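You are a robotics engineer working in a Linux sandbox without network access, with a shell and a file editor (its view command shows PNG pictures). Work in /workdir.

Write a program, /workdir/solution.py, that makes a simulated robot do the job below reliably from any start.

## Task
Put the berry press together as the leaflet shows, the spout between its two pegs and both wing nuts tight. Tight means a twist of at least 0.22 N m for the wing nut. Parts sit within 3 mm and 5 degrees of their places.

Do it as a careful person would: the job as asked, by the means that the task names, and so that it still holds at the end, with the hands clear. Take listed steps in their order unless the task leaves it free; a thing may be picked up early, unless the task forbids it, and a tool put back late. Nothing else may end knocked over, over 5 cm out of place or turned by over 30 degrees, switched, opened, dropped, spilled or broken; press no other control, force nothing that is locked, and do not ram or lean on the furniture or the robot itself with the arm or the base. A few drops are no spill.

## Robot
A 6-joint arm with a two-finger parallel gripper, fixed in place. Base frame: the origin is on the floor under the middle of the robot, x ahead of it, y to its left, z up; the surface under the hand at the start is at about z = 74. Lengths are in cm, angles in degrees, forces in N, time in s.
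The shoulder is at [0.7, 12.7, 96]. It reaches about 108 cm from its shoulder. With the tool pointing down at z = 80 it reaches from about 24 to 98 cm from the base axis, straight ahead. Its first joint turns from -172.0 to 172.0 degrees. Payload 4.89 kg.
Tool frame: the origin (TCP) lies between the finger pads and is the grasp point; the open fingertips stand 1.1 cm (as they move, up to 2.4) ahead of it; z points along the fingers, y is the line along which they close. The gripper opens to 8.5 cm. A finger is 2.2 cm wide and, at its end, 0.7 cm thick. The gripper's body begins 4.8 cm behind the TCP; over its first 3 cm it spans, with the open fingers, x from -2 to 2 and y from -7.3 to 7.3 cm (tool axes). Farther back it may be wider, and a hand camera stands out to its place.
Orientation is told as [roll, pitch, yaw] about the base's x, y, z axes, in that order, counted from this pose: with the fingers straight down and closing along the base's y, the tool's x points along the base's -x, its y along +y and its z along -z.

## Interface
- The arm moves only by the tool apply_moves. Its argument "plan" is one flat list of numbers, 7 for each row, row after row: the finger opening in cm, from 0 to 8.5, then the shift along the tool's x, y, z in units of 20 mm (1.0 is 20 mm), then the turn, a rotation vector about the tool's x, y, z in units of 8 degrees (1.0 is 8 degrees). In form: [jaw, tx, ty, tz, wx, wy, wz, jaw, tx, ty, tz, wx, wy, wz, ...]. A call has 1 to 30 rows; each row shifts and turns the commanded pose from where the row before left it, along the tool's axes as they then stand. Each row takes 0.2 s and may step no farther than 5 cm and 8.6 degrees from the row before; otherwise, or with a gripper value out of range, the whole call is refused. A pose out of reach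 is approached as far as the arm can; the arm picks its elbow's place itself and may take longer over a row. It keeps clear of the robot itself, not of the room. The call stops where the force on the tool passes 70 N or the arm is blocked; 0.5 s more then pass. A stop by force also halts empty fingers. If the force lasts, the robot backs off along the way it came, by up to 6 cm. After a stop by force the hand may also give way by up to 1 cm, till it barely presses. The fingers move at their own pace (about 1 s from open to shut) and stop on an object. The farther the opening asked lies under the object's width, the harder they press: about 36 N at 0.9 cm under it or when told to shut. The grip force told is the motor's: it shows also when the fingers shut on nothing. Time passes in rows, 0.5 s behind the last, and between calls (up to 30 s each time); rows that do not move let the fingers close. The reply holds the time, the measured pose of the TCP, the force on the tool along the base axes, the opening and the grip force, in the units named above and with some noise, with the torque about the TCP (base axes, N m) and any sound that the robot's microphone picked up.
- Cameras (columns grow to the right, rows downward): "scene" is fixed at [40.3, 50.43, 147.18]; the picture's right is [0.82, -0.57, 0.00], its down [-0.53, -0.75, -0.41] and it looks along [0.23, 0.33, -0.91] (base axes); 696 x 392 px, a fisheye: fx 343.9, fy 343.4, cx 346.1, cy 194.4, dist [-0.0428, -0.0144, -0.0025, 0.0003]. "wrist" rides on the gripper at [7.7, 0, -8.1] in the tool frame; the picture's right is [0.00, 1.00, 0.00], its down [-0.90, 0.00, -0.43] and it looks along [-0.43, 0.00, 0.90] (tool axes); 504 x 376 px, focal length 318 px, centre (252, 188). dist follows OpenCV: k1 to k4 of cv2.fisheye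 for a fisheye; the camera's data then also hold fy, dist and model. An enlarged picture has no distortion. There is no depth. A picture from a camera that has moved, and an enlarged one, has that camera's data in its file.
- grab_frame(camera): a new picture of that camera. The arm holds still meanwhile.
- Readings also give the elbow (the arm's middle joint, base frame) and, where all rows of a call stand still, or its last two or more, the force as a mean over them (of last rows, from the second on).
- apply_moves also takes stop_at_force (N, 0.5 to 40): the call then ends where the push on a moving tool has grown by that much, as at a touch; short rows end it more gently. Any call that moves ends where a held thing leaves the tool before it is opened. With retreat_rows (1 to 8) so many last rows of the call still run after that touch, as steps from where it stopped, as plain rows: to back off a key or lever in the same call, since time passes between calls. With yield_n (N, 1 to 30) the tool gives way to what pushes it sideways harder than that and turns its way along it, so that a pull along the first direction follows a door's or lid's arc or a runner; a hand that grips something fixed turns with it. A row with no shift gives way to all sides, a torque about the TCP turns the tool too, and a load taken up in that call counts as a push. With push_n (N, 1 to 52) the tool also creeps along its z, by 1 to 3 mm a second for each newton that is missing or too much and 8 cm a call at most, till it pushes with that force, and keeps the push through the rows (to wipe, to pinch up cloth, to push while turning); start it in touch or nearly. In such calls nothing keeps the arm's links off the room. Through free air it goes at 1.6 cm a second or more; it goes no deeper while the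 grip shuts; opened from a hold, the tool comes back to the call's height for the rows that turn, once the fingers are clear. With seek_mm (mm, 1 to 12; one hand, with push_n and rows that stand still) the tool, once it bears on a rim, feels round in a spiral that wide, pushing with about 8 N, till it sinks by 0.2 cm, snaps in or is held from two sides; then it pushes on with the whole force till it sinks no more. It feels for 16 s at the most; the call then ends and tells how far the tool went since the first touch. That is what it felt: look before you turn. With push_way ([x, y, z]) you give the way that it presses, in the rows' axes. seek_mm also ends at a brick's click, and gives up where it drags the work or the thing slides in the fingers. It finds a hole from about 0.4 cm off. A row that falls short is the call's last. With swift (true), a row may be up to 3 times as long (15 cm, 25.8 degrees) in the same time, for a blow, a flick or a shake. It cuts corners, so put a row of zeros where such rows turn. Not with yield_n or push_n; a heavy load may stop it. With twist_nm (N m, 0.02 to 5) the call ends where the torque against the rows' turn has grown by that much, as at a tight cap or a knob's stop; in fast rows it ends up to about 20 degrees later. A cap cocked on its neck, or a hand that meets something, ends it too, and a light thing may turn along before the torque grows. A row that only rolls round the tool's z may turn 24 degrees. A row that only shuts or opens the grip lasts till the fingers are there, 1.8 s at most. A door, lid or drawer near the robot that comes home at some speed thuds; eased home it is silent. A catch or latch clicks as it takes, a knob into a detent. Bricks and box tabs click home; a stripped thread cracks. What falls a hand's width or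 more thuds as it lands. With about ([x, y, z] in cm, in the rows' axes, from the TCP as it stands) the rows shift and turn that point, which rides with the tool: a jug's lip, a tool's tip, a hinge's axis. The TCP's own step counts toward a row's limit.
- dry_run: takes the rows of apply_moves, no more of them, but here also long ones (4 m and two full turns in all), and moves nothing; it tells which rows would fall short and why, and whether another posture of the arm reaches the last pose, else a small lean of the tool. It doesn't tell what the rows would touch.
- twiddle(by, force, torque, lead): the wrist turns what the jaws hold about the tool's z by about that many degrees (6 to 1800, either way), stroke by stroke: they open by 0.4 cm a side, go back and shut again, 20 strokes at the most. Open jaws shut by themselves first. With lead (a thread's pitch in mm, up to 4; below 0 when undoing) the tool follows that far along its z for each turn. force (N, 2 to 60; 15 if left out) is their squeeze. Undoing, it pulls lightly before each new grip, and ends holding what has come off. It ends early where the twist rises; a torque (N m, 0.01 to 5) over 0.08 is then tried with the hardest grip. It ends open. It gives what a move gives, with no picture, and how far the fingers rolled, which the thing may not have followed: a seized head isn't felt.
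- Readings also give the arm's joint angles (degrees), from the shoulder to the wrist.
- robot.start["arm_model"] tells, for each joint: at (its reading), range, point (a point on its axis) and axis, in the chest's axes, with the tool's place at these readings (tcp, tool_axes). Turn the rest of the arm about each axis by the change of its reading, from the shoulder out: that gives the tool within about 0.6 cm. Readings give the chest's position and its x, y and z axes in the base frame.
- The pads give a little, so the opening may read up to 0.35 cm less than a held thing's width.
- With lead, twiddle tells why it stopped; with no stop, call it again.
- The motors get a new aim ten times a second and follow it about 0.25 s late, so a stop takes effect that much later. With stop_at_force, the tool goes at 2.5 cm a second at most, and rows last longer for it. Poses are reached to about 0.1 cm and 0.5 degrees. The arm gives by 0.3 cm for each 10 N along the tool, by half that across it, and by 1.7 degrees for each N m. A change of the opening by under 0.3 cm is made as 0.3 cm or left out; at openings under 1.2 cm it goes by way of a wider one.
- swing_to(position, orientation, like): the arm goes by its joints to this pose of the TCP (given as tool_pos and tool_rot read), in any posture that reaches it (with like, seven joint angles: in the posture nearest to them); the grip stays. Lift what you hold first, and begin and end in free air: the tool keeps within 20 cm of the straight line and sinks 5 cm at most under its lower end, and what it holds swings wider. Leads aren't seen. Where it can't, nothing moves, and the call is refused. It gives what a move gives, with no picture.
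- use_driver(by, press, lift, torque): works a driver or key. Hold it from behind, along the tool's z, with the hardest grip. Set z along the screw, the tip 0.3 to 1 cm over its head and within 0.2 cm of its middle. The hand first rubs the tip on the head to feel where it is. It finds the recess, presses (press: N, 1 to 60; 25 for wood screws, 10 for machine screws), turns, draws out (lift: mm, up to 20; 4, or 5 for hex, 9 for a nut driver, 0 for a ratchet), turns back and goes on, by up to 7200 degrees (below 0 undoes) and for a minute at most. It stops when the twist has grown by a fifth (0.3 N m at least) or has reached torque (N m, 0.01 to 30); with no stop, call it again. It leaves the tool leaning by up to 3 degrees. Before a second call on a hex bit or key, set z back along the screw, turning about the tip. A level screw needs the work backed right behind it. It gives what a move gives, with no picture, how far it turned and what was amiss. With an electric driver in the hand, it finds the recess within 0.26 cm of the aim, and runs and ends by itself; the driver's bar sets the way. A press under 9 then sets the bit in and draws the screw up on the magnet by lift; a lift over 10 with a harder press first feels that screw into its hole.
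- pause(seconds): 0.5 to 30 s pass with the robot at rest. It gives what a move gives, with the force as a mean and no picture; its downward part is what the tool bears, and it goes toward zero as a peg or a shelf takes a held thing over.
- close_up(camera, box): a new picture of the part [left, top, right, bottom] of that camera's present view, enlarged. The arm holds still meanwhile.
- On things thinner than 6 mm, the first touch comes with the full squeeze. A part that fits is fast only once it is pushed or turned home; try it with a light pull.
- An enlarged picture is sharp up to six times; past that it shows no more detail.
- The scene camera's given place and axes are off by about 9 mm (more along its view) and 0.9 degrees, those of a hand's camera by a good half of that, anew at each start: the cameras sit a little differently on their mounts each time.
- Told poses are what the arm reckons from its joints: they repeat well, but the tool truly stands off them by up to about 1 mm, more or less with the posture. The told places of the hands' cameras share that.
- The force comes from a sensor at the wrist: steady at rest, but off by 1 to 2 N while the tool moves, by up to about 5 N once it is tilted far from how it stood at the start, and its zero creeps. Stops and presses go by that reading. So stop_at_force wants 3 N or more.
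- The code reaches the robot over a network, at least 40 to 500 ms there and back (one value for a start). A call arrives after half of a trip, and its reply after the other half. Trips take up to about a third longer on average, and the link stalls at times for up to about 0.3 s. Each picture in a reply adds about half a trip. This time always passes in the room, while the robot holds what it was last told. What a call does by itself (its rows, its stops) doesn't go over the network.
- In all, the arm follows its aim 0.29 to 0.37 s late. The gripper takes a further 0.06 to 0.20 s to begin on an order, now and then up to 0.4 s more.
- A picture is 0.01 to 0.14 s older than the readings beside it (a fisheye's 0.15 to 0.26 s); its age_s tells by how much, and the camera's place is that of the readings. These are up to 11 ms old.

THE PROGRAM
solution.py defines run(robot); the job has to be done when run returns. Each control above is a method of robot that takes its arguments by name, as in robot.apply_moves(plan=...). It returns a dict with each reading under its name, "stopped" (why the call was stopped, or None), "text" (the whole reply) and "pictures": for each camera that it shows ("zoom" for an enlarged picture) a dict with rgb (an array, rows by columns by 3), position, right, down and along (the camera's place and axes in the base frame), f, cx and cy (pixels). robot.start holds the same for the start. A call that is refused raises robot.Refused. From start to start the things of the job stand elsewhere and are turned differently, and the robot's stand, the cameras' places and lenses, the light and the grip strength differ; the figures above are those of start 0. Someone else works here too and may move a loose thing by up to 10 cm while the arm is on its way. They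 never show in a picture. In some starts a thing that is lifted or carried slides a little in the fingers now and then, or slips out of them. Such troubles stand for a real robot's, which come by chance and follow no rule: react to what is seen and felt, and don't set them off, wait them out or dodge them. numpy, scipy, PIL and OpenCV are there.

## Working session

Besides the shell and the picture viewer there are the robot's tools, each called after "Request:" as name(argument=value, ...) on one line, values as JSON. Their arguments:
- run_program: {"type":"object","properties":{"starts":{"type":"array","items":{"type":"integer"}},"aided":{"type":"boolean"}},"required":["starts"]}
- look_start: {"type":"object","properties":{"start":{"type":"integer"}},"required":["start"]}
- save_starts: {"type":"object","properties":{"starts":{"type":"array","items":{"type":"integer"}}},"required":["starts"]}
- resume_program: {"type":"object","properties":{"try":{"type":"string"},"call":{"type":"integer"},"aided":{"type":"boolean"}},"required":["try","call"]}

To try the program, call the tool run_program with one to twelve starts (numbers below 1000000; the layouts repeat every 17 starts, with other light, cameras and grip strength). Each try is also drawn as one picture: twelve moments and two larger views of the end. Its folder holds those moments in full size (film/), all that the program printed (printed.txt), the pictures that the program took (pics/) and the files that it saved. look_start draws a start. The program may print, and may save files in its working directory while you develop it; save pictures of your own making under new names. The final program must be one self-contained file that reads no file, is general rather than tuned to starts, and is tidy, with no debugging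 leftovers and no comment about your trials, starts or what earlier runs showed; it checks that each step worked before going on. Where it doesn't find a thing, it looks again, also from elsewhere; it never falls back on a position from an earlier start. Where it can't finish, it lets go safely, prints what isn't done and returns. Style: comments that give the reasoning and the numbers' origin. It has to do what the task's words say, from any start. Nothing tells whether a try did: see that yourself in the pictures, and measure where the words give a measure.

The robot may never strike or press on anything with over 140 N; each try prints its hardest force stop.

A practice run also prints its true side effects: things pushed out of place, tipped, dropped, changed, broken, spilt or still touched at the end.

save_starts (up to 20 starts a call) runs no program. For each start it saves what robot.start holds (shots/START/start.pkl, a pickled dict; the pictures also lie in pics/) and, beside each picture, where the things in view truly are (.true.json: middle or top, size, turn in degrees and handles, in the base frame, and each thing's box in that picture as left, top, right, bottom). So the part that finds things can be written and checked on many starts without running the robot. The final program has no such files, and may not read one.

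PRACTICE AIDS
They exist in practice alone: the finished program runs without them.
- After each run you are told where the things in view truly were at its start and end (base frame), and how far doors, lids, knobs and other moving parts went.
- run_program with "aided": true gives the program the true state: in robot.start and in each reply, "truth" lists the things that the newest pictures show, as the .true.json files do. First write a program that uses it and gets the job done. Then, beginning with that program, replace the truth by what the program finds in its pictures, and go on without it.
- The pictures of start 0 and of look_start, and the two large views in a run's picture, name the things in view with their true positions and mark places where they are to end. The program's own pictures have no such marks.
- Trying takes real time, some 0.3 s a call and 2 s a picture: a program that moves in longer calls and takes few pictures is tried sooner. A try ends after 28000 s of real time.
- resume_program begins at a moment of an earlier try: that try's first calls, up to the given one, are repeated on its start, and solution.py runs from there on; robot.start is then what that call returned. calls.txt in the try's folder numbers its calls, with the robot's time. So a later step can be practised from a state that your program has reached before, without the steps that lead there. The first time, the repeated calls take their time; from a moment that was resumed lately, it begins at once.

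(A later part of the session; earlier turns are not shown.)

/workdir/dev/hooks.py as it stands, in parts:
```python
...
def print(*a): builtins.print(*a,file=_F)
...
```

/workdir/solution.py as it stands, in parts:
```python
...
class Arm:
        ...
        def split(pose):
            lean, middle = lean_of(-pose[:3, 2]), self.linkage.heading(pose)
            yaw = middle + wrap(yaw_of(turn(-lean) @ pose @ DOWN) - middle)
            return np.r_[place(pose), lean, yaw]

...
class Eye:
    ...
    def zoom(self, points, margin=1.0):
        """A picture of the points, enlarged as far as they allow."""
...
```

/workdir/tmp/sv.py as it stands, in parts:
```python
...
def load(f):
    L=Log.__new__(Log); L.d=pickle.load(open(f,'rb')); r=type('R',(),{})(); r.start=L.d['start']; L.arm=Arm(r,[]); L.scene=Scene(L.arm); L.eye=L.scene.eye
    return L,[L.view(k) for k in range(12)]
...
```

Request:
run_program(starts=[346,347,348,349,350,351,352,353,354,355,356,357])

```text
start 346: the program ran to its end; ended at 1673 s after 841 calls; force stops 0; side effects: none; picture: runs/102_start346/film.png
truly, at the start (base frame, cm): juice pan middle [75.9, 7.8, 75.4], turned -45.0 degrees; press stave middle [27.1, 43.7, 80.3], turned 34.0 degrees; press stave middle [29.9, 39.5, 80.3], turned 34.0 degrees; press stave middle [32.7, 35.4, 80.3], turned 34.0 degrees; press stave middle [35.5, 31.3, 80.3], turned 34.0 degrees; press stave middle [32.7, 47.5, 80.3], turned 34.0 degrees; press stave middle [35.5, 43.4, 80.3], turned 34.0 degrees; press stave middle [38.3, 39.2, 80.3], turned 34.0 degrees; press stave middle [41.1, 35.1, 80.3], turned 34.0 degrees; basket hoop middle [63.8, 55.0, 75.1], turned 134.0 degrees; press ram middle [46.6, 66.6, 80.0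], turned -179.0 degrees; press beam middle [90.8, 4.0, 75.1], turned 46.0 degrees; wing nut middle [78.9, -8.6, 75.2], turned -122.0 degrees; wing nut middle [99.8, -1.0, 75.2], turned -133.0 degrees
truly, at the end (base frame, cm): juice pan middle [60.9, 27.7, 78.0], turned -45.0 degrees; press stave middle [58.1, 25.0, 82.5], turned 135.0 degrees; press stave middle [56.5, 29.0, 82.5], turned 90.0 degrees; press stave middle [67.9, 29.0, 82.5], turned -90.0 degrees; press stave middle [58.1, 33.0, 82.5], turned -135.0 degrees; press stave middle [62.2, 23.3, 82.5], turned 0.0 degrees; press stave middle [62.2, 34.7, 82.5], turned 0.0 degrees; press stave middle [66.2, 33.1, 82.5], turned -45.0 degrees; press stave middle [66.2, 25.0, 82.5], turned -135.0 degrees; basket hoop middle [62.2, 29.1, 87.1], turned 91.0 degrees; press ram middle [62.3, 29.1, 84.8], turned 136.0 degrees; press beam middle [62.2, 29.0, 91.9], turned -45.0 degrees; wing nut middle [69.6, 21.7, 94.2], turned 97.0 degrees; wing nut middle [54.8, 36.3, 94.2], turned 107.0 degrees; berry press base middle [62.2, 29.0, 84.8], turned -45.0 degrees; leaflet middle [94.6, 41.3, 87.3], turned -29.0 degrees
The press is together and both wing nuts are tight.

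start 347: the program ran to its end; ended at 2528 s after 1240 calls; force stops 0; side effects: none; picture: runs/102_start347/film.png
truly, at the start (base frame, cm): juice pan middle [72.6, 18.5, 75.4], turned -41.0 degrees; press stave middle [20.6, 48.7, 80.3], turned 46.0 degrees; press stave middle [24.3, 45.3, 80.3], turned 46.0 degrees; press stave middle [27.9, 41.8, 80.3], turned 46.0 degrees; press stave middle [31.5, 38.4, 80.3], turned 46.0 degrees; press stave middle [25.3, 53.6, 80.3], turned 46.0 degrees; press stave middle [28.9, 50.2, 80.3], turned 46.0 degrees; press stave middle [32.6, 46.8, 80.3], turned 46.0 degrees; press stave middle [36.2, 43.3, 80.3], turned 46.0 degrees; basket hoop middle [46.7, 61.0, 75.1], turned 97.0 degrees; press ram middle [36.8, 78.5, 80.0], turned 151.0 degrees; press beam middle [82.3, 10.2, 75.1], turned 46.0 degrees; wing nut middle [73.5, -7.8, 75.2], turned -164.0 degrees; wing nut middle [98.9, 13.0, 75.2], turned 37.0 degrees; stave holder middle [28.4, 46.0, 75.4], turned -44.0 degrees
truly, at the end (base frame, cm): juice pan middle [53.9, 34.8, 78.0], turned -45.0 degrees; press stave middle [51.1, 32.2, 82.5], turned 135.0 degrees; press stave middle [49.5, 36.1, 82.5], turned 89.0 degrees; press stave middle [60.8, 36.1, 82.5], turned -90.0 degrees; press stave middle [51.2, 40.2, 82.5], turned -135.0 degrees; press stave middle [55.1, 30.4, 82.5], turned -1.0 degrees; press stave middle [55.3, 41.8, 82.5], turned 179.0 degrees; press stave middle [59.2, 40.1, 82.5], turned -46.0 degrees; basket hoop middle [55.2, 36.1, 87.2], turned 45.0 degrees; press ram middle [55.2, 36.1, 84.8], turned 107.0 degrees; press beam middle [55.2, 36.0, 91.9], turned -45.0 degrees; wing nut middle [47.8, 43.4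, 94.2], turned 27.0 degrees; wing nut middle [62.5, 28.7, 94.2], turned 2.0 degrees; berry press base middle [55.1, 36.1, 84.8], turned -45.0 degrees; leaflet middle [85.0, 51.8, 87.3], turned -43.0 degrees
Setback: the hoop does not settle on the staves.
Setback: the ram is not where it was.
The press is together and both wing nuts are tight.

start 348: the program ran to its end; ended at 1550 s after 851 calls; force stops 0; side effects: none; picture: runs/102_start348/film.png
truly, at the start (base frame, cm): juice pan middle [82.7, 24.1, 75.4], turned -46.0 degrees; press stave middle [36.8, 57.0, 80.3], turned 36.0 degrees; press stave middle [39.8, 52.9, 80.3], turned 36.0 degrees; press stave middle [42.7, 48.9, 80.3], turned 36.0 degrees; press stave middle [45.6, 44.8, 80.3], turned 36.0 degrees; press stave middle [42.4, 60.9, 80.3], turned 36.0 degrees; press stave middle [45.3, 56.9, 80.3], turned 36.0 degrees; press stave middle [48.2, 52.8, 80.3], turned 36.0 degrees; press stave middle [51.1, 48.8, 80.3], turned 36.0 degrees; basket hoop middle [58.0, 67.7, 75.1], turned -101.0 degrees; press ram middle [27.7, 69.9, 80.0], turned -103.0 degrees; press beam middle [94.6, 14.8, 75.1], turned 42.0 degrees; wing nut middle [75.8, -10.8, 75.2], turned 96.0 degrees; wing nut middle [103.0, 13.6, 75.2], turned -78.0 degrees; berry press base middle [65.8, 39.6, 84.8], turned -45.0 degrees
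truly, at the end (base frame, cm): juice pan middle [64.5, 38.4, 78.0], turned -45.0 degrees; press stave middle [61.8, 35.6, 82.5], turned 136.0 degrees; press stave middle [60.1, 39.6, 82.5], turned 91.0 degrees; press stave middle [71.5, 39.6, 82.5], turned -89.0 degrees; press stave middle [61.7, 43.7, 82.5], turned -135.0 degrees; press stave middle [65.9, 33.9, 82.5], turned 0.0 degrees; press stave middle [65.8, 45.4, 82.5], turned -180.0 degrees; press stave middle [69.8, 43.6, 82.5], turned -44.0 degrees; press stave middle [69.8, 35.6, 82.5], turned 46.0 degrees; basket hoop middle [65.8, 39.6, 87.1], turned -180.0 degrees; press ram middle [65.8, 39.6, 84.8], turned -144.0 degrees; press beam middle [65.8, 39.6, 91.9], turned -45.0 degrees; wing nut middle [58.4, 47.0, 94.1], turned 168.0 degrees; wing nut middle [73.1, 32.3, 94.2], turned -53.0 degrees; berry press base middle [65.8, 39.6, 84.8], turned -45.0 degrees
The press is together and both wing nuts are tight.

start 349: the program ran to its end; ended at 1925 s after 975 calls; force stops 0; side effects: none; picture: runs/102_start349/film.png
truly, at the start (base frame, cm): juice pan middle [83.8, -57.8, 75.4], turned 176.0 degrees; press stave middle [57.9, 6.4, 80.3], turned 8.0 degrees; press stave middle [58.5, 1.5, 80.3], turned 8.0 degrees; press stave middle [59.2, -3.5, 80.3], turned 8.0 degrees; press stave middle [59.9, -8.4, 80.3], turned 8.0 degrees; press stave middle [64.6, 7.3, 80.3], turned 8.0 degrees; press stave middle [65.3, 2.4, 80.3], turned 8.0 degrees; press stave middle [65.9, -2.6, 80.3], turned 8.0 degrees; press stave middle [66.6, -7.6, 80.3], turned 8.0 degrees; basket hoop middle [95.7, -2.6, 75.1], turned -160.0 degrees; press ram middle [79.9, 18.1, 80.0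], turned -123.0 degrees; press beam middle [54.1, -63.9, 75.1], turned -109.0 degrees; wing nut middle [64.2, -64.8, 75.2], turned -141.0 degrees; wing nut middle [74.4, -76.3, 75.2], turned 177.0 degrees; berry press base middle [74.5, -28.5, 84.8], turned -90.0 degrees; stave holder middle [62.2, -0.6, 75.4], turned -82.0 degrees
truly, at the end (base frame, cm): juice pan middle [72.7, -28.5, 78.0], turned -90.0 degrees; press stave middle [68.8, -28.5, 82.5], turned 90.0 degrees; press stave middle [70.5, -24.5, 82.5], turned 46.0 degrees; press stave middle [78.5, -32.5, 82.5], turned -134.0 degrees; press stave middle [74.5, -22.8, 82.5], turned -179.0 degrees; press stave middle [70.6, -32.6, 82.5], turned -44.0 degrees; press stave middle [78.5, -24.5, 82.5], turned -44.0 degrees; press stave middle [80.2, -28.4, 82.5], turned -89.0 degrees; press stave middle [74.6, -34.2, 82.5], turned -179.0 degrees; basket hoop middle [74.5, -28.4, 87.1], turned 91.0 degrees; press ram middle [74.5, -28.5, 84.8], turned -12.0 degrees; press beam middle [74.4, -28.6, 91.9], turned 90.0 degrees; wing nut middle [74.5, -18.1, 94.2], turned 100.0 degrees; wing nut middle [74.5, -38.9, 94.2], turned 46.0 degrees; berry press base middle [74.5, -28.5, 84.8], turned -90.0 degrees
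Setback: the ram slipped out of the fingers.
The press is together and both wing nuts are tight.

start 350: the program ran to its end; ended at 1882 s after 1065 calls; force stops 0; side effects: none; picture: runs/102_start350/film.png
truly, at the start (base frame, cm): juice pan middle [86.7, 6.7, 75.4], turned -38.0 degrees; press stave middle [31.9, 39.0, 80.3], turned 40.0 degrees; press stave middle [35.1, 35.1, 80.3], turned 40.0 degrees; press stave middle [38.3, 31.3, 80.3], turned 40.0 degrees; press stave middle [41.5, 27.5, 80.3], turned 40.0 degrees; press stave middle [37.1, 43.3, 80.3], turned 40.0 degrees; press stave middle [40.3, 39.5, 80.3], turned 40.0 degrees; press stave middle [43.5, 35.7, 80.3], turned 40.0 degrees; press stave middle [46.7, 31.8, 80.3], turned 40.0 degrees; basket hoop middle [54.0, 49.6, 75.1], turned 53.0 degrees; press ram middle [26.7, 51.5, 80.0], turned -100.0 degrees; press beam middle [58.9, -1.0, 75.1], turned -56.0 degrees; wing nut middle [92.9, -15.9, 75.2], turned 88.0 degrees; wing nut middle [98.4, -11.2, 75.2], turned 169.0 degrees; stave holder middle [39.3, 35.4, 75.4], turned -50.0 degrees
truly, at the end (base frame, cm): juice pan middle [64.4, 24.2, 78.0], turned -44.0 degrees; press stave middle [61.7, 21.4, 82.5], turned 135.0 degrees; press stave middle [60.0, 25.4, 82.5], turned 90.0 degrees; press stave middle [71.4, 25.6, 82.5], turned -90.0 degrees; press stave middle [65.8, 19.8, 82.5], turned 0.0 degrees; press stave middle [65.5, 31.2, 82.5], turned 0.0 degrees; press stave middle [69.6, 29.6, 82.5], turned -45.0 degrees; press stave middle [69.8, 21.6, 82.5], turned -135.0 degrees; basket hoop middle [65.8, 25.5, 87.2], turned 0.0 degrees; press ram middle [65.7, 25.5, 84.8], turned -144.0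 degrees; press beam middle [65.7, 25.5, 91.9], turned 134.0 degrees; wing nut middle [73.1, 18.1, 94.2], turned 17.0 degrees; wing nut middle [58.4, 32.8, 94.2], turned -151.0 degrees; berry press base middle [65.8, 25.5, 84.8], turned -45.0 degrees
Setback: the ram is not where it was.
The press is together and both wing nuts are tight.

start 351: the program ran to its end; ended at 1659 s after 995 calls; force stops 0; side effects: none; picture: runs/102_start351/film.png
truly, at the start (base frame, cm): juice pan middle [87.4, 19.4, 75.4], turned 135.0 degrees; press stave middle [37.6, 55.6, 80.3], turned 29.0 degrees; press stave middle [40.0, 51.2, 80.3], turned 29.0 degrees; press stave middle [42.4, 46.8, 80.3], turned 29.0 degrees; press stave middle [44.8, 42.4, 80.3], turned 29.0 degrees; press stave middle [43.6, 58.9, 80.3], turned 29.0 degrees; press stave middle [46.0, 54.5, 80.3], turned 29.0 degrees; press stave middle [48.3, 50.1, 80.3], turned 29.0 degrees; press stave middle [50.7, 45.7, 80.3], turned 29.0 degrees; basket hoop middle [62.5, 63.2, 75.1], turned 65.0 degrees; press ram middle [48.0, 74.9, 80.0], turned -149.0 degrees; press beam middle [93.2, 6.0, 75.1], turned 47.0 degrees; wing nut middle [83.8, -14.1, 75.2], turned -61.0 degrees; wing nut middle [94.8, -5.6, 75.2], turned -44.0 degrees
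truly, at the end (base frame, cm): juice pan middle [64.4, 31.3, 78.0], turned -44.0 degrees; press stave middle [61.7, 28.6, 82.5], turned 136.0 degrees; press stave middle [60.0, 32.5, 82.5], turned 91.0 degrees; press stave middle [71.4, 32.6, 82.5], turned -90.0 degrees; press stave middle [61.6, 36.5, 82.5], turned -134.0 degrees; press stave middle [65.7, 26.9, 82.5], turned 1.0 degrees; press stave middle [65.6, 38.3, 82.5], turned -179.0 degrees; press stave middle [69.6, 36.7, 82.5], turned -45.0 degrees; press stave middle [69.8, 28.6, 82.5], turned -135.0 degrees; basket hoop middle [65.8, 32.6, 87.1], turned 1.0 degrees; press ram middle [65.8, 32.6, 84.8], turned 167.0 degrees; press beam middle [65.8, 32.6, 91.9], turned -45.0 degrees; wing nut middle [73.1, 25.2, 94.2], turned 103.0 degrees; wing nut middle [58.4, 39.9, 94.2], turned 109.0 degrees; berry press base middle [65.8, 32.5, 84.8], turned -45.0 degrees; leaflet middle [92.5, 48.5, 87.3], turned -41.0 degrees
The press is together and both wing nuts are tight.

start 352: the program ran to its end; ended at 1514 s after 868 calls; force stops 0; side effects: none; picture: runs/102_start352/film.png
truly, at the start (base frame, cm): juice pan middle [79.0, -38.5, 75.4], turned -93.0 degrees; press stave middle [57.8, 23.0, 80.3], turned -30.0 degrees; press stave middle [55.3, 18.7, 80.3], turned -30.0 degrees; press stave middle [52.8, 14.3, 80.3], turned -30.0 degrees; press stave middle [50.4, 10.0, 80.3], turned -30.0 degrees; press stave middle [63.7, 19.7, 80.3], turned -30.0 degrees; press stave middle [61.2, 15.3, 80.3], turned -30.0 degrees; press stave middle [58.8, 11.0, 80.3], turned -30.0 degrees; press stave middle [56.3, 6.6, 80.3], turned -30.0 degrees; basket hoop middle [81.4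, 14.3, 75.1], turned 21.0 degrees; press ram middle [81.7, 33.3, 80.0], turned -5.0 degrees; press beam middle [67.7, -51.4, 75.1], turned -2.0 degrees; stave holder middle [57.0, 14.8, 75.4], turned -120.0 degrees
truly, at the end (base frame, cm): juice pan middle [62.6, -13.4, 78.0], turned -89.0 degrees; press stave middle [58.8, -13.5, 82.5], turned 91.0 degrees; press stave middle [60.4, -9.4, 82.5], turned -133.0 degrees; press stave middle [68.5, -17.4, 82.5], turned -133.0 degrees; press stave middle [64.4, -7.7, 82.5], turned -179.0 degrees; press stave middle [60.5, -17.5, 82.5], turned 136.0 degrees; press stave middle [68.5, -9.4, 82.5], turned 136.0 degrees; press stave middle [70.2, -13.3, 82.5], turned -88.0 degrees; press stave middle [64.5, -19.1, 82.5], turned -179.0 degrees; basket hoop middle [64.4, -13.4, 87.1], turned -44.0 degrees; press ram middle [64.4, -13.4, 84.8], turned -94.0 degrees; press beam middle [64.5, -13.6, 91.9], turned 90.0 degrees; wing nut middle [64.5, -3.1, 94.2], turned 144.0 degrees; wing nut middle [64.5, -23.9, 94.2], turned 157.0 degrees; berry press base middle [64.5, -13.5, 84.8], turned -90.0 degrees
The press is together and both wing nuts are tight.

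start 353: the program ran to its end; ended at 1591 s after 883 calls; force stops 0; side effects: none; picture: runs/102_start353/film.png
truly, at the start (base frame, cm): juice pan middle [85.3, 11.8, 75.4], turned -49.0 degrees; press stave middle [33.3, 36.1, 80.3], turned 80.0 degrees; press stave middle [38.2, 35.3, 80.3], turned 80.0 degrees; press stave middle [43.1, 34.4, 80.3], turned 80.0 degrees; press stave middle [48.0, 33.6, 80.3], turned 80.0 degrees; press stave middle [34.4, 42.8, 80.3], turned 80.0 degrees; press stave middle [39.3, 42.0, 80.3], turned 80.0 degrees; press stave middle [44.3, 41.1, 80.3], turned 80.0 degrees; press stave middle [49.2, 40.3, 80.3], turned 80.0 degrees; basket hoop middle [65.5, 60.3, 75.1], turned 117.0 degrees; press ram middle [30.3, 62.3, 80.0], turned -32.0 degrees; press beam middle [99.9, 6.4, 75.1], turned 39.0 degrees; wing nut middle [93.8, -16.3, 75.2], turned 150.0 degrees; wing nut middle [108.1, 3.9, 75.2], turned -77.0 degrees
truly, at the end (base frame, cm): juice pan middle [68.0, 27.8, 78.0], turned -45.0 degrees; press stave middle [65.2, 25.1, 82.5], turned 134.0 degrees; press stave middle [63.6, 29.1, 82.5], turned -91.0 degrees; press stave middle [75.0, 28.9, 82.5], turned 89.0 degrees; press stave middle [65.3, 33.1, 82.5], turned -136.0 degrees; press stave middle [69.3, 23.3, 82.5], turned 179.0 degrees; press stave middle [69.3, 34.7, 82.5], turned 179.0 degrees; press stave middle [73.4, 33.0, 82.5], turned -47.0 degrees; press stave middle [73.3, 24.9, 82.5], turned -136.0 degrees; basket hoop middle [69.4, 29.0, 87.1], turned 44.0 degrees; press ram middle [69.2, 29.0, 84.8], turned -73.0 degrees; press beam middle [69.3, 28.9, 91.9], turned -45.0 degrees; wing nut middle [61.9, 36.4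, 94.2], turned -107.0 degrees; wing nut middle [76.6, 21.6, 94.2], turned -155.0 degrees; berry press base middle [69.3, 29.0, 84.8], turned -45.0 degrees
The press is together and both wing nuts are tight.

start 354: the program ran to its end; ended at 1698 s after 839 calls; force stops 0; side effects: none; picture: runs/102_start354/film.png
truly, at the start (base frame, cm): juice pan middle [95.8, 27.5, 75.4], turned -43.0 degrees; press stave middle [36.8, 51.5, 80.3], turned 60.0 degrees; press stave middle [41.1, 49.0, 80.3], turned 60.0 degrees; press stave middle [45.5, 46.5, 80.3], turned 60.0 degrees; press stave middle [49.8, 44.1, 80.3], turned 60.0 degrees; press stave middle [40.2, 57.4, 80.3], turned 60.0 degrees; press stave middle [44.5, 54.9, 80.3], turned 60.0 degrees; press stave middle [48.9, 52.4, 80.3], turned 60.0 degrees; press stave middle [53.2, 50.0, 80.3], turned 60.0 degrees; basket hoop middle [61.6, 62.8, 75.1], turned 153.0 degrees; press ram middle [45.7, 76.7, 80.0], turned -116.0 degrees; press beam middle [98.1, 11.2, 75.1], turned 47.0 degrees; wing nut middle [81.4, -12.2, 75.2], turned 131.0 degrees; wing nut middle [108.5, 5.1, 75.2], turned -55.0 degrees; berry press base middle [69.3, 36.1, 84.8], turned -45.0 degrees
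truly, at the end (base frame, cm): juice pan middle [68.0, 34.8, 78.0], turned -45.0 degrees; press stave middle [65.3, 32.0, 82.5], turned 135.0 degrees; press stave middle [63.6, 36.0, 82.5], turned 90.0 degrees; press stave middle [75.0, 36.1, 82.5], turned -90.0 degrees; press stave middle [65.2, 40.0, 82.5], turned -135.0 degrees; press stave middle [69.3, 30.3, 82.5], turned 0.0 degrees; press stave middle [69.3, 41.7, 82.5], turned -180.0 degrees; press stave middle [73.3, 40.1, 82.5], turned -44.0 degrees; press stave middle [73.4, 32.1, 82.5], turned 45.0 degrees; basket hoop middle [69.3, 36.0, 87.2], turned 90.0 degrees; press ram middle [69.4, 36.0, 84.8], turned -161.0 degrees; press beam middle [69.3, 36.1, 91.9], turned -45.0 degrees; wing nut middle [61.9, 43.4, 94.2], turned -38.0 degrees; wing nut middle [76.6, 28.7, 94.2], turned -144.0 degrees; berry press base middle [69.3, 36.1, 84.8], turned -45.0 degrees
The press is together and both wing nuts are tight.

start 355: the program ran to its end; ended at 1439 s after 977 calls; force stops 0; side effects: none; picture: runs/102_start355/film.png
truly, at the start (base frame, cm): juice pan middle [70.5, 18.1, 75.4], turned -45.0 degrees; press stave middle [15.4, 41.3, 80.3], turned 55.0 degrees; press stave middle [19.5, 38.4, 80.3], turned 55.0 degrees; press stave middle [23.7, 35.6, 80.3], turned 55.0 degrees; press stave middle [27.8, 32.7, 80.3], turned 55.0 degrees; press stave middle [19.3, 46.8, 80.3], turned 55.0 degrees; press stave middle [23.4, 44.0, 80.3], turned 55.0 degrees; press stave middle [27.5, 41.2, 80.3], turned 55.0 degrees; press stave middle [31.6, 38.3, 80.3], turned 55.0 degrees; basket hoop middle [48.6, 60.5, 75.1], turned -45.0 degrees; press ram middle [27.9,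 69.4, 80.0], turned -76.0 degrees; press beam middle [75.8, 6.2, 75.1], turned 45.0 degrees; wing nut middle [78.7, -0.9, 75.2], turned 54.0 degrees; wing nut middle [87.0, 3.8, 75.2], turned -154.0 degrees; stave holder middle [23.5, 39.8, 75.4], turned -35.0 degrees; berry press base middle [51.6, 32.5, 84.8], turned -45.0 degrees
truly, at the end (base frame, cm): juice pan middle [50.4, 31.3, 78.0], turned -45.0 degrees; press stave middle [47.7, 28.5, 82.5], turned 135.0 degrees; press stave middle [46.0, 32.5, 82.5], turned 90.0 degrees; press stave middle [57.3, 32.6, 82.5], turned -90.0 degrees; press stave middle [47.6, 36.5, 82.5], turned -135.0 degrees; press stave middle [51.6, 26.9, 82.5], turned 0.0 degrees; press stave middle [51.6, 38.3, 82.5], turned -180.0 degrees; press stave middle [55.5, 36.6, 82.5], turned -45.0 degrees; basket hoop middle [51.6, 32.5, 87.2], turned -45.0 degrees; press ram middle [51.6, 32.6, 84.8], turned -121.0 degrees; press beam middle [51.6, 32.6, 91.9], turned -45.0 degrees; wing nut middle [59.0, 25.2, 94.2], turned -52.0 degrees; wing nut middle [44.2, 39.9, 94.2], turned 86.0 degrees; berry press base middle [51.6, 32.5, 84.8], turned -45.0 degrees; leaflet middle [84.3, 44.6, 87.3], turned -42.0 degrees
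The press is together and both wing nuts are tight.

start 356: the program ran to its end; ended at 1423 s after 817 calls; force stops 0; side effects: none; picture: runs/102_start356/film.png
truly, at the start (base frame, cm): juice pan middle [74.5, 8.5, 75.4], turned -47.0 degrees; press stave middle [27.6, 39.7, 80.3], turned 59.0 degrees; press stave middle [31.9, 37.1, 80.3], turned 59.0 degrees; press stave middle [36.1, 34.5, 80.3], turned 59.0 degrees; press stave middle [40.4, 31.9, 80.3], turned 59.0 degrees; press stave middle [31.1, 45.5, 80.3], turned 59.0 degrees; press stave middle [35.4, 42.9, 80.3], turned 59.0 degrees; press stave middle [39.7, 40.3, 80.3], turned 59.0 degrees; press stave middle [43.9, 37.7, 80.3], turned 59.0 degrees; basket hoop middle [51.1, 53.6, 75.1], turned -61.0 degrees; press ram middle [40.5, 68.8, 80.0], turned -62.0 degrees; press beam middle [90.9, 7.2, 75.1], turned 44.0 degrees; wing nut middle [80.1, -18.9, 75.2], turned 108.0 degrees; wing nut middle [95.9, -1.6, 75.2], turned 102.0 degrees
truly, at the end (base frame, cm): juice pan middle [60.9, 27.7, 78.0], turned -45.0 degrees; press stave middle [58.2, 25.0, 82.5], turned 134.0 degrees; press stave middle [56.5, 28.9, 82.5], turned 89.0 degrees; press stave middle [67.9, 29.1, 82.5], turned -91.0 degrees; press stave middle [58.2, 33.0, 82.5], turned -136.0 degrees; press stave middle [62.3, 23.3, 82.5], turned 0.0 degrees; press stave middle [62.2, 34.7, 82.5], turned 0.0 degrees; press stave middle [66.2, 33.0, 82.5], turned -46.0 degrees; press stave middle [66.2, 25.0, 82.5], turned -136.0 degrees; basket hoop middle [62.2, 28.9, 87.2], turned -92.0 degrees; press ram middle [62.2, 28.9, 84.8], turned -106.0 degrees; press beam middle [62.2, 28.9, 91.9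], turned -45.0 degrees; wing nut middle [54.8, 36.3, 94.2], turned -79.0 degrees; wing nut middle [69.6, 21.6, 94.2], turned -64.0 degrees; berry press base middle [62.2, 29.0, 84.8], turned -45.0 degrees; leaflet middle [85.5, 50.5, 87.3], turned -41.0 degrees
The press is together and both wing nuts are tight.

start 357: the program ran to its end; ended at 1599 s after 837 calls; force stops 0; side effects: none; picture: runs/102_start357/film.png
truly, at the start (base frame, cm): juice pan middle [73.4, 20.1, 75.4], turned -43.0 degrees; press stave middle [22.8, 50.7, 80.3], turned 36.0 degrees; press stave middle [25.8, 46.7, 80.3], turned 36.0 degrees; press stave middle [28.8, 42.7, 80.3], turned 36.0 degrees; press stave middle [31.8, 38.6, 80.3], turned 36.0 degrees; press stave middle [28.3, 54.7, 80.3], turned 36.0 degrees; press stave middle [31.3, 50.7, 80.3], turned 36.0 degrees; press stave middle [34.2, 46.7, 80.3], turned 36.0 degrees; press stave middle [37.2, 42.7, 80.3], turned 36.0 degrees; basket hoop middle [52.4, 67.5, 75.1], turned -126.0 degrees; press ram middle [42.1, 84.0, 80.0], turned 45.0 degrees; press beam middle [92.5, 17.3, 75.1], turned 43.0 degrees; wing nut middle [64.5, -2.7, 75.2], turned 135.0 degrees; stave holder middle [30.0, 46.7, 75.4], turned -54.0 degrees; berry press base middle [58.7, 39.6, 84.8], turned -45.0 degrees
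truly, at the end (base frame, cm): juice pan middle [57.4, 38.3, 78.0], turned -45.0 degrees; press stave middle [54.7, 35.6, 82.5], turned 134.0 degrees; press stave middle [53.1, 39.7, 82.5], turned 89.0 degrees; press stave middle [64.4, 39.6, 82.5], turned -91.0 degrees; press stave middle [58.7, 33.9, 82.5], turned -1.0 degrees; press stave middle [58.8, 45.3, 82.5], turned 180.0 degrees; press stave middle [62.8, 43.5, 82.5], turned -46.0 degrees; press stave middle [62.8, 35.6, 82.5], turned -136.0 degrees; basket hoop middle [58.6, 39.5, 87.2], turned -135.0 degrees; press ram middle [58.6, 39.6, 84.8], turned -1.0 degrees; press beam middle [58.6, 39.6, 91.9], turned -45.0 degrees; wing nut middle [51.3, 47.0, 94.2], turned -112.0 degrees; wing nut middle [66.1, 32.2, 94.2], turned -39.0 degrees; berry press base middle [58.7, 39.6, 84.8], turned -45.0 degrees; leaflet middle [84.8, 52.8, 87.3], turned -40.0 degrees
The press is together and both wing nuts are tight.
```

```bash
cd /workdir/tmp; cat > fin.py <<'E'
import numpy as np,json,glob,cv2
# base x y yaw | pan | staves | hoop ram beam | nuts
D='''346|62.2 29.0 -45|60.9 27.7|58.1 25.0 56.5 29.0 67.9 29.0 58.1 33.0 62.2 23.3 62.2 34.7 66.2 33.1 66.2 25.0|62.2 29.1 62.3 29.1 62.2 29.0|69.6 21.7 54.8 36.3
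347|55.1 36.1 -45|53.9 34.8|51.1 32.2 49.5 36.1 60.8 36.1 51.2 40.2 55.1 30.4 55.3 41.8 59.2 40.1|55.2 36.1 55.2 36.1 55.2 36.0|47.8 43.4 62.5 28.7
348|65.8 39.6 -45|64.5 38.4|61.8 35.6 60.1 39.6 71.5 39.6 61.7 43.7 65.9 33.9 65.8 45.4 69.8 43.6 69.8 35.6|65.8 39.6 65.8 39.6 65.8 39.6|58.4 47.0 73.1 32.3
349|74.5 -28.5 -90|72.7 -28.5|68.8 -28.5 70.5 -24.5 78.5 -32.5 74.5 -22.8 70.6 -32.6 78.5 -24.5 80.2 -28.4 74.6 -34.2|74.5 -28.4 74.5 -28.5 74.4 -28.6|74.5 -18.1 74.5 -38.9
350|65.8 25.5 -45|64.4 24.2|61.7 21.4 60.0 25.4 71.4 25.6 65.8 19.8 65.5 31.2 69.6 29.6 69.8 21.6|65.8 25.5 65.7 25.5 65.7 25.5|73.1 18.1 58.4 32.8
351|65.8 32.5 -45|64.4 31.3|61.7 28.6 60.0 32.5 71.4 32.6 61.6 36.5 65.7 26.9 65.6 38.3 69.6 36.7 69.8 28.6|65.8 32.6 65.8 32.6 65.8 32.6|73.1 25.2 58.4 39.9
352|64.5 -13.5 -90|62.6 -13.4|58.8 -13.5 60.4 -9.4 68.5 -17.4 64.4 -7.7 60.5 -17.5 68.5 -9.4 70.2 -13.3 64.5 -19.1|64.4 -13.4 64.4 -13.4 64.5 -13.6|64.5 -3.1 64.5 -23.9
353|69.3 29.0 -45|68.0 27.8|65.2 25.1 63.6 29.1 75.0 28.9 65.3 33.1 69.3 23.3 69.3 34.7 73.4 33.0 73.3 24.9|69.4 29.0 69.2 29.0 69.3 28.9|61.9 36.4 76.6 21.6
354|69.3 36.1 -45|68.0 34.8|65.3 32.0 63.6 36.0 75.0 36.1 65.2 40.0 69.3 30.3 69.3 41.7 73.3 40.1 73.4 32.1|69.3 36.0 69.4 36.0 69.3 36.1|61.9 43.4 76.6 28.7
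355|51.6 32.5 -45|50.4 31.3|47.7 28.5 46.0 32.5 57.3 32.6 47.6 36.5 51.6 26.9 51.6 38.3 55.5 36.6|51.6 32.5 51.6 32.6 51.6 32.6|59.0 25.2 44.2 39.9
356|62.2 29.0 -45|60.9 27.7|58.2 25.0 56.5 28.9 67.9 29.1 58.2 33.0 62.3 23.3 62.2 34.7 66.2 33.0 66.2 25.0|62.2 28.9 62.2 28.9 62.2 28.9|54.8 36.3 69.6 21.6
357|58.7 39.6 -45|57.4 38.3|54.7 35.6 53.1 39.7 64.4 39.6 58.7 33.9 58.8 45.3 62.8 43.5 62.8 35.6|58.6 39.5 58.6 39.6 58.6 39.6|51.3 47.0 66.1 32.2'''
C={}
for l in D.split('\n'):
    n,b,*r=[np.array(x.split(),float) for x in l.split('|')]; z=lambda a:a[::2]+1j*a[1::2]
    c=(b[0]+1j*b[1]+z(r[3]).sum())/3; C[int(n[0])]=b[:2]   # rods are fixed in the base: averaging lessens rounding
    p,s,m,u=[(z(a)-c)*np.exp(-1j*np.radians(b[2])) for a in r]
    print(int(n[0]),'mm: pan %.1f staves %.1f hoop/ram/beam %.1f nuts %.1f'%tuple(10*abs(e).max() for e in (p+1.8j,s-5.7*np.exp(1j*np.pi/4*np.round(np.angle(s)*4/np.pi)),m,u-10.4*np.sign(u.real))))
I=[]
for k in (347,350,355,357):
    P=[]
    for f in sorted(glob.glob(f'/workdir/runs/102_start{k}/pics/*zoom.json'),key=lambda f:int(f.split('/')[-1].split('_')[0])):
        p=np.array(json.load(open(f))['position'])
        if np.hypot(*(p[:2]-C[k]))<2 and p[2]>108: P.append(f)
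    I.append(np.vstack([cv2.putText(cv2.resize(cv2.imread(f[:-5]+'.png'),(340,254)),str(k),(3,14),0,.5,(0,255,255),1) for f in (P[-6],P[-1])]))
cv2.imwrite('m.png',np.hstack(I))
E
python3 fin.py; cd ..; cmp solution.py bak/102/solution.py && cmp solution.py runs/102_start357/solution.py && echo same; head -22 solution.py
```

```text
346 mm: pan 0.4 staves 0.8 hoop/ram/beam 1.4 nuts 0.7
347 mm: pan 0.4 staves 1.7 hoop/ram/beam 0.9 nuts 0.3
348 mm: pan 0.4 staves 1.4 hoop/ram/beam 0.5 nuts 0.3
349 mm: pan 0.0 staves 1.5 hoop/ram/beam 1.4 nuts 0.0
350 mm: pan 0.9 staves 2.7 hoop/ram/beam 0.7 nuts 0.2
351 mm: pan 1.0 staves 2.4 hoop/ram/beam 0.7 nuts 0.3
352 mm: pan 1.4 staves 2.0 hoop/ram/beam 1.4 nuts 0.0
353 mm: pan 0.7 staves 1.4 hoop/ram/beam 1.3 nuts 0.5
354 mm: pan 0.1 staves 1.2 hoop/ram/beam 1.5 nuts 0.2
355 mm: pan 0.8 staves 1.4 hoop/ram/beam 0.7 nuts 0.5
356 mm: pan 0.3 staves 1.3 hoop/ram/beam 0.7 nuts 0.5
357 mm: pan 0.4 staves 1.5 hoop/ram/beam 1.4 nuts 0.7
same
"""Puts the berry press together: pan, eight staves, hoop, ram, beam and two wing nuts.

Lengths are in cm, angles in degrees, and poses are 4 x 4 matrices in the robot's base frame.
Everything is found with the wrist camera: first roughly by colour, then to a few tenths of a
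millimetre by fitting the edges of the parts' known shapes to the pictures.
"""
from collections import namedtuple
from contextlib import suppress
from itertools import chain, combinations, islice, product, takewhile

import cv2
import numpy as np
from scipy.ndimage import gaussian_filter1d, maximum_filter1d
from scipy.spatial.transform import Rotation

TABLE = 74.0                                  # height of the work surface, as the task gives it
EX, EY, UP = np.eye(3)


class Setback(Exception):
    """A step went wrong in a way that another attempt may mend."""
```

View /workdir/tmp/m.png

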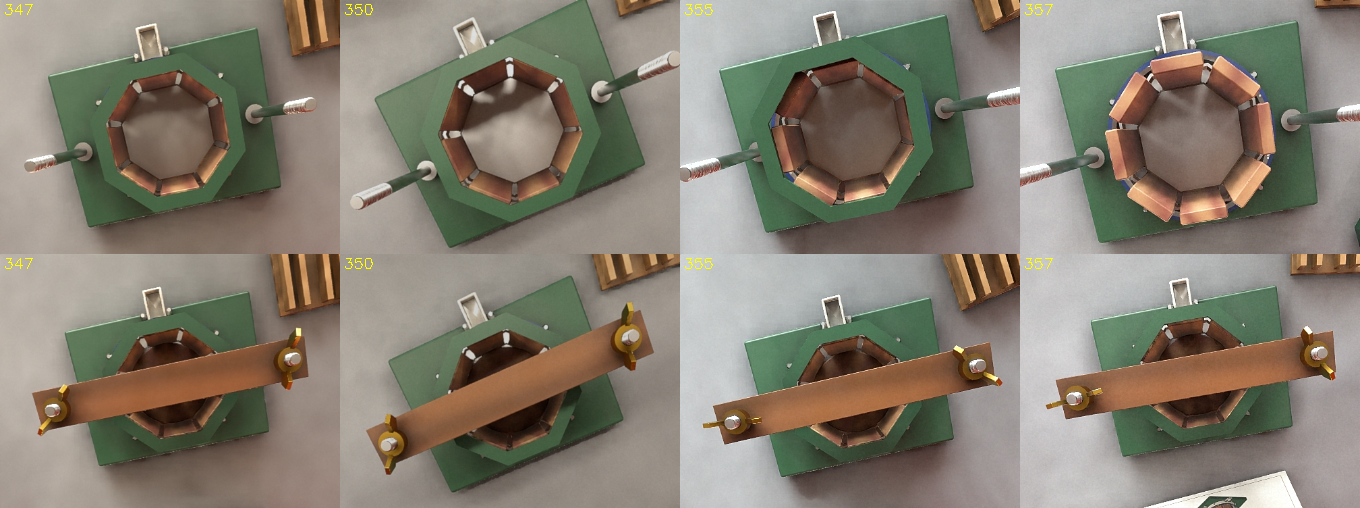

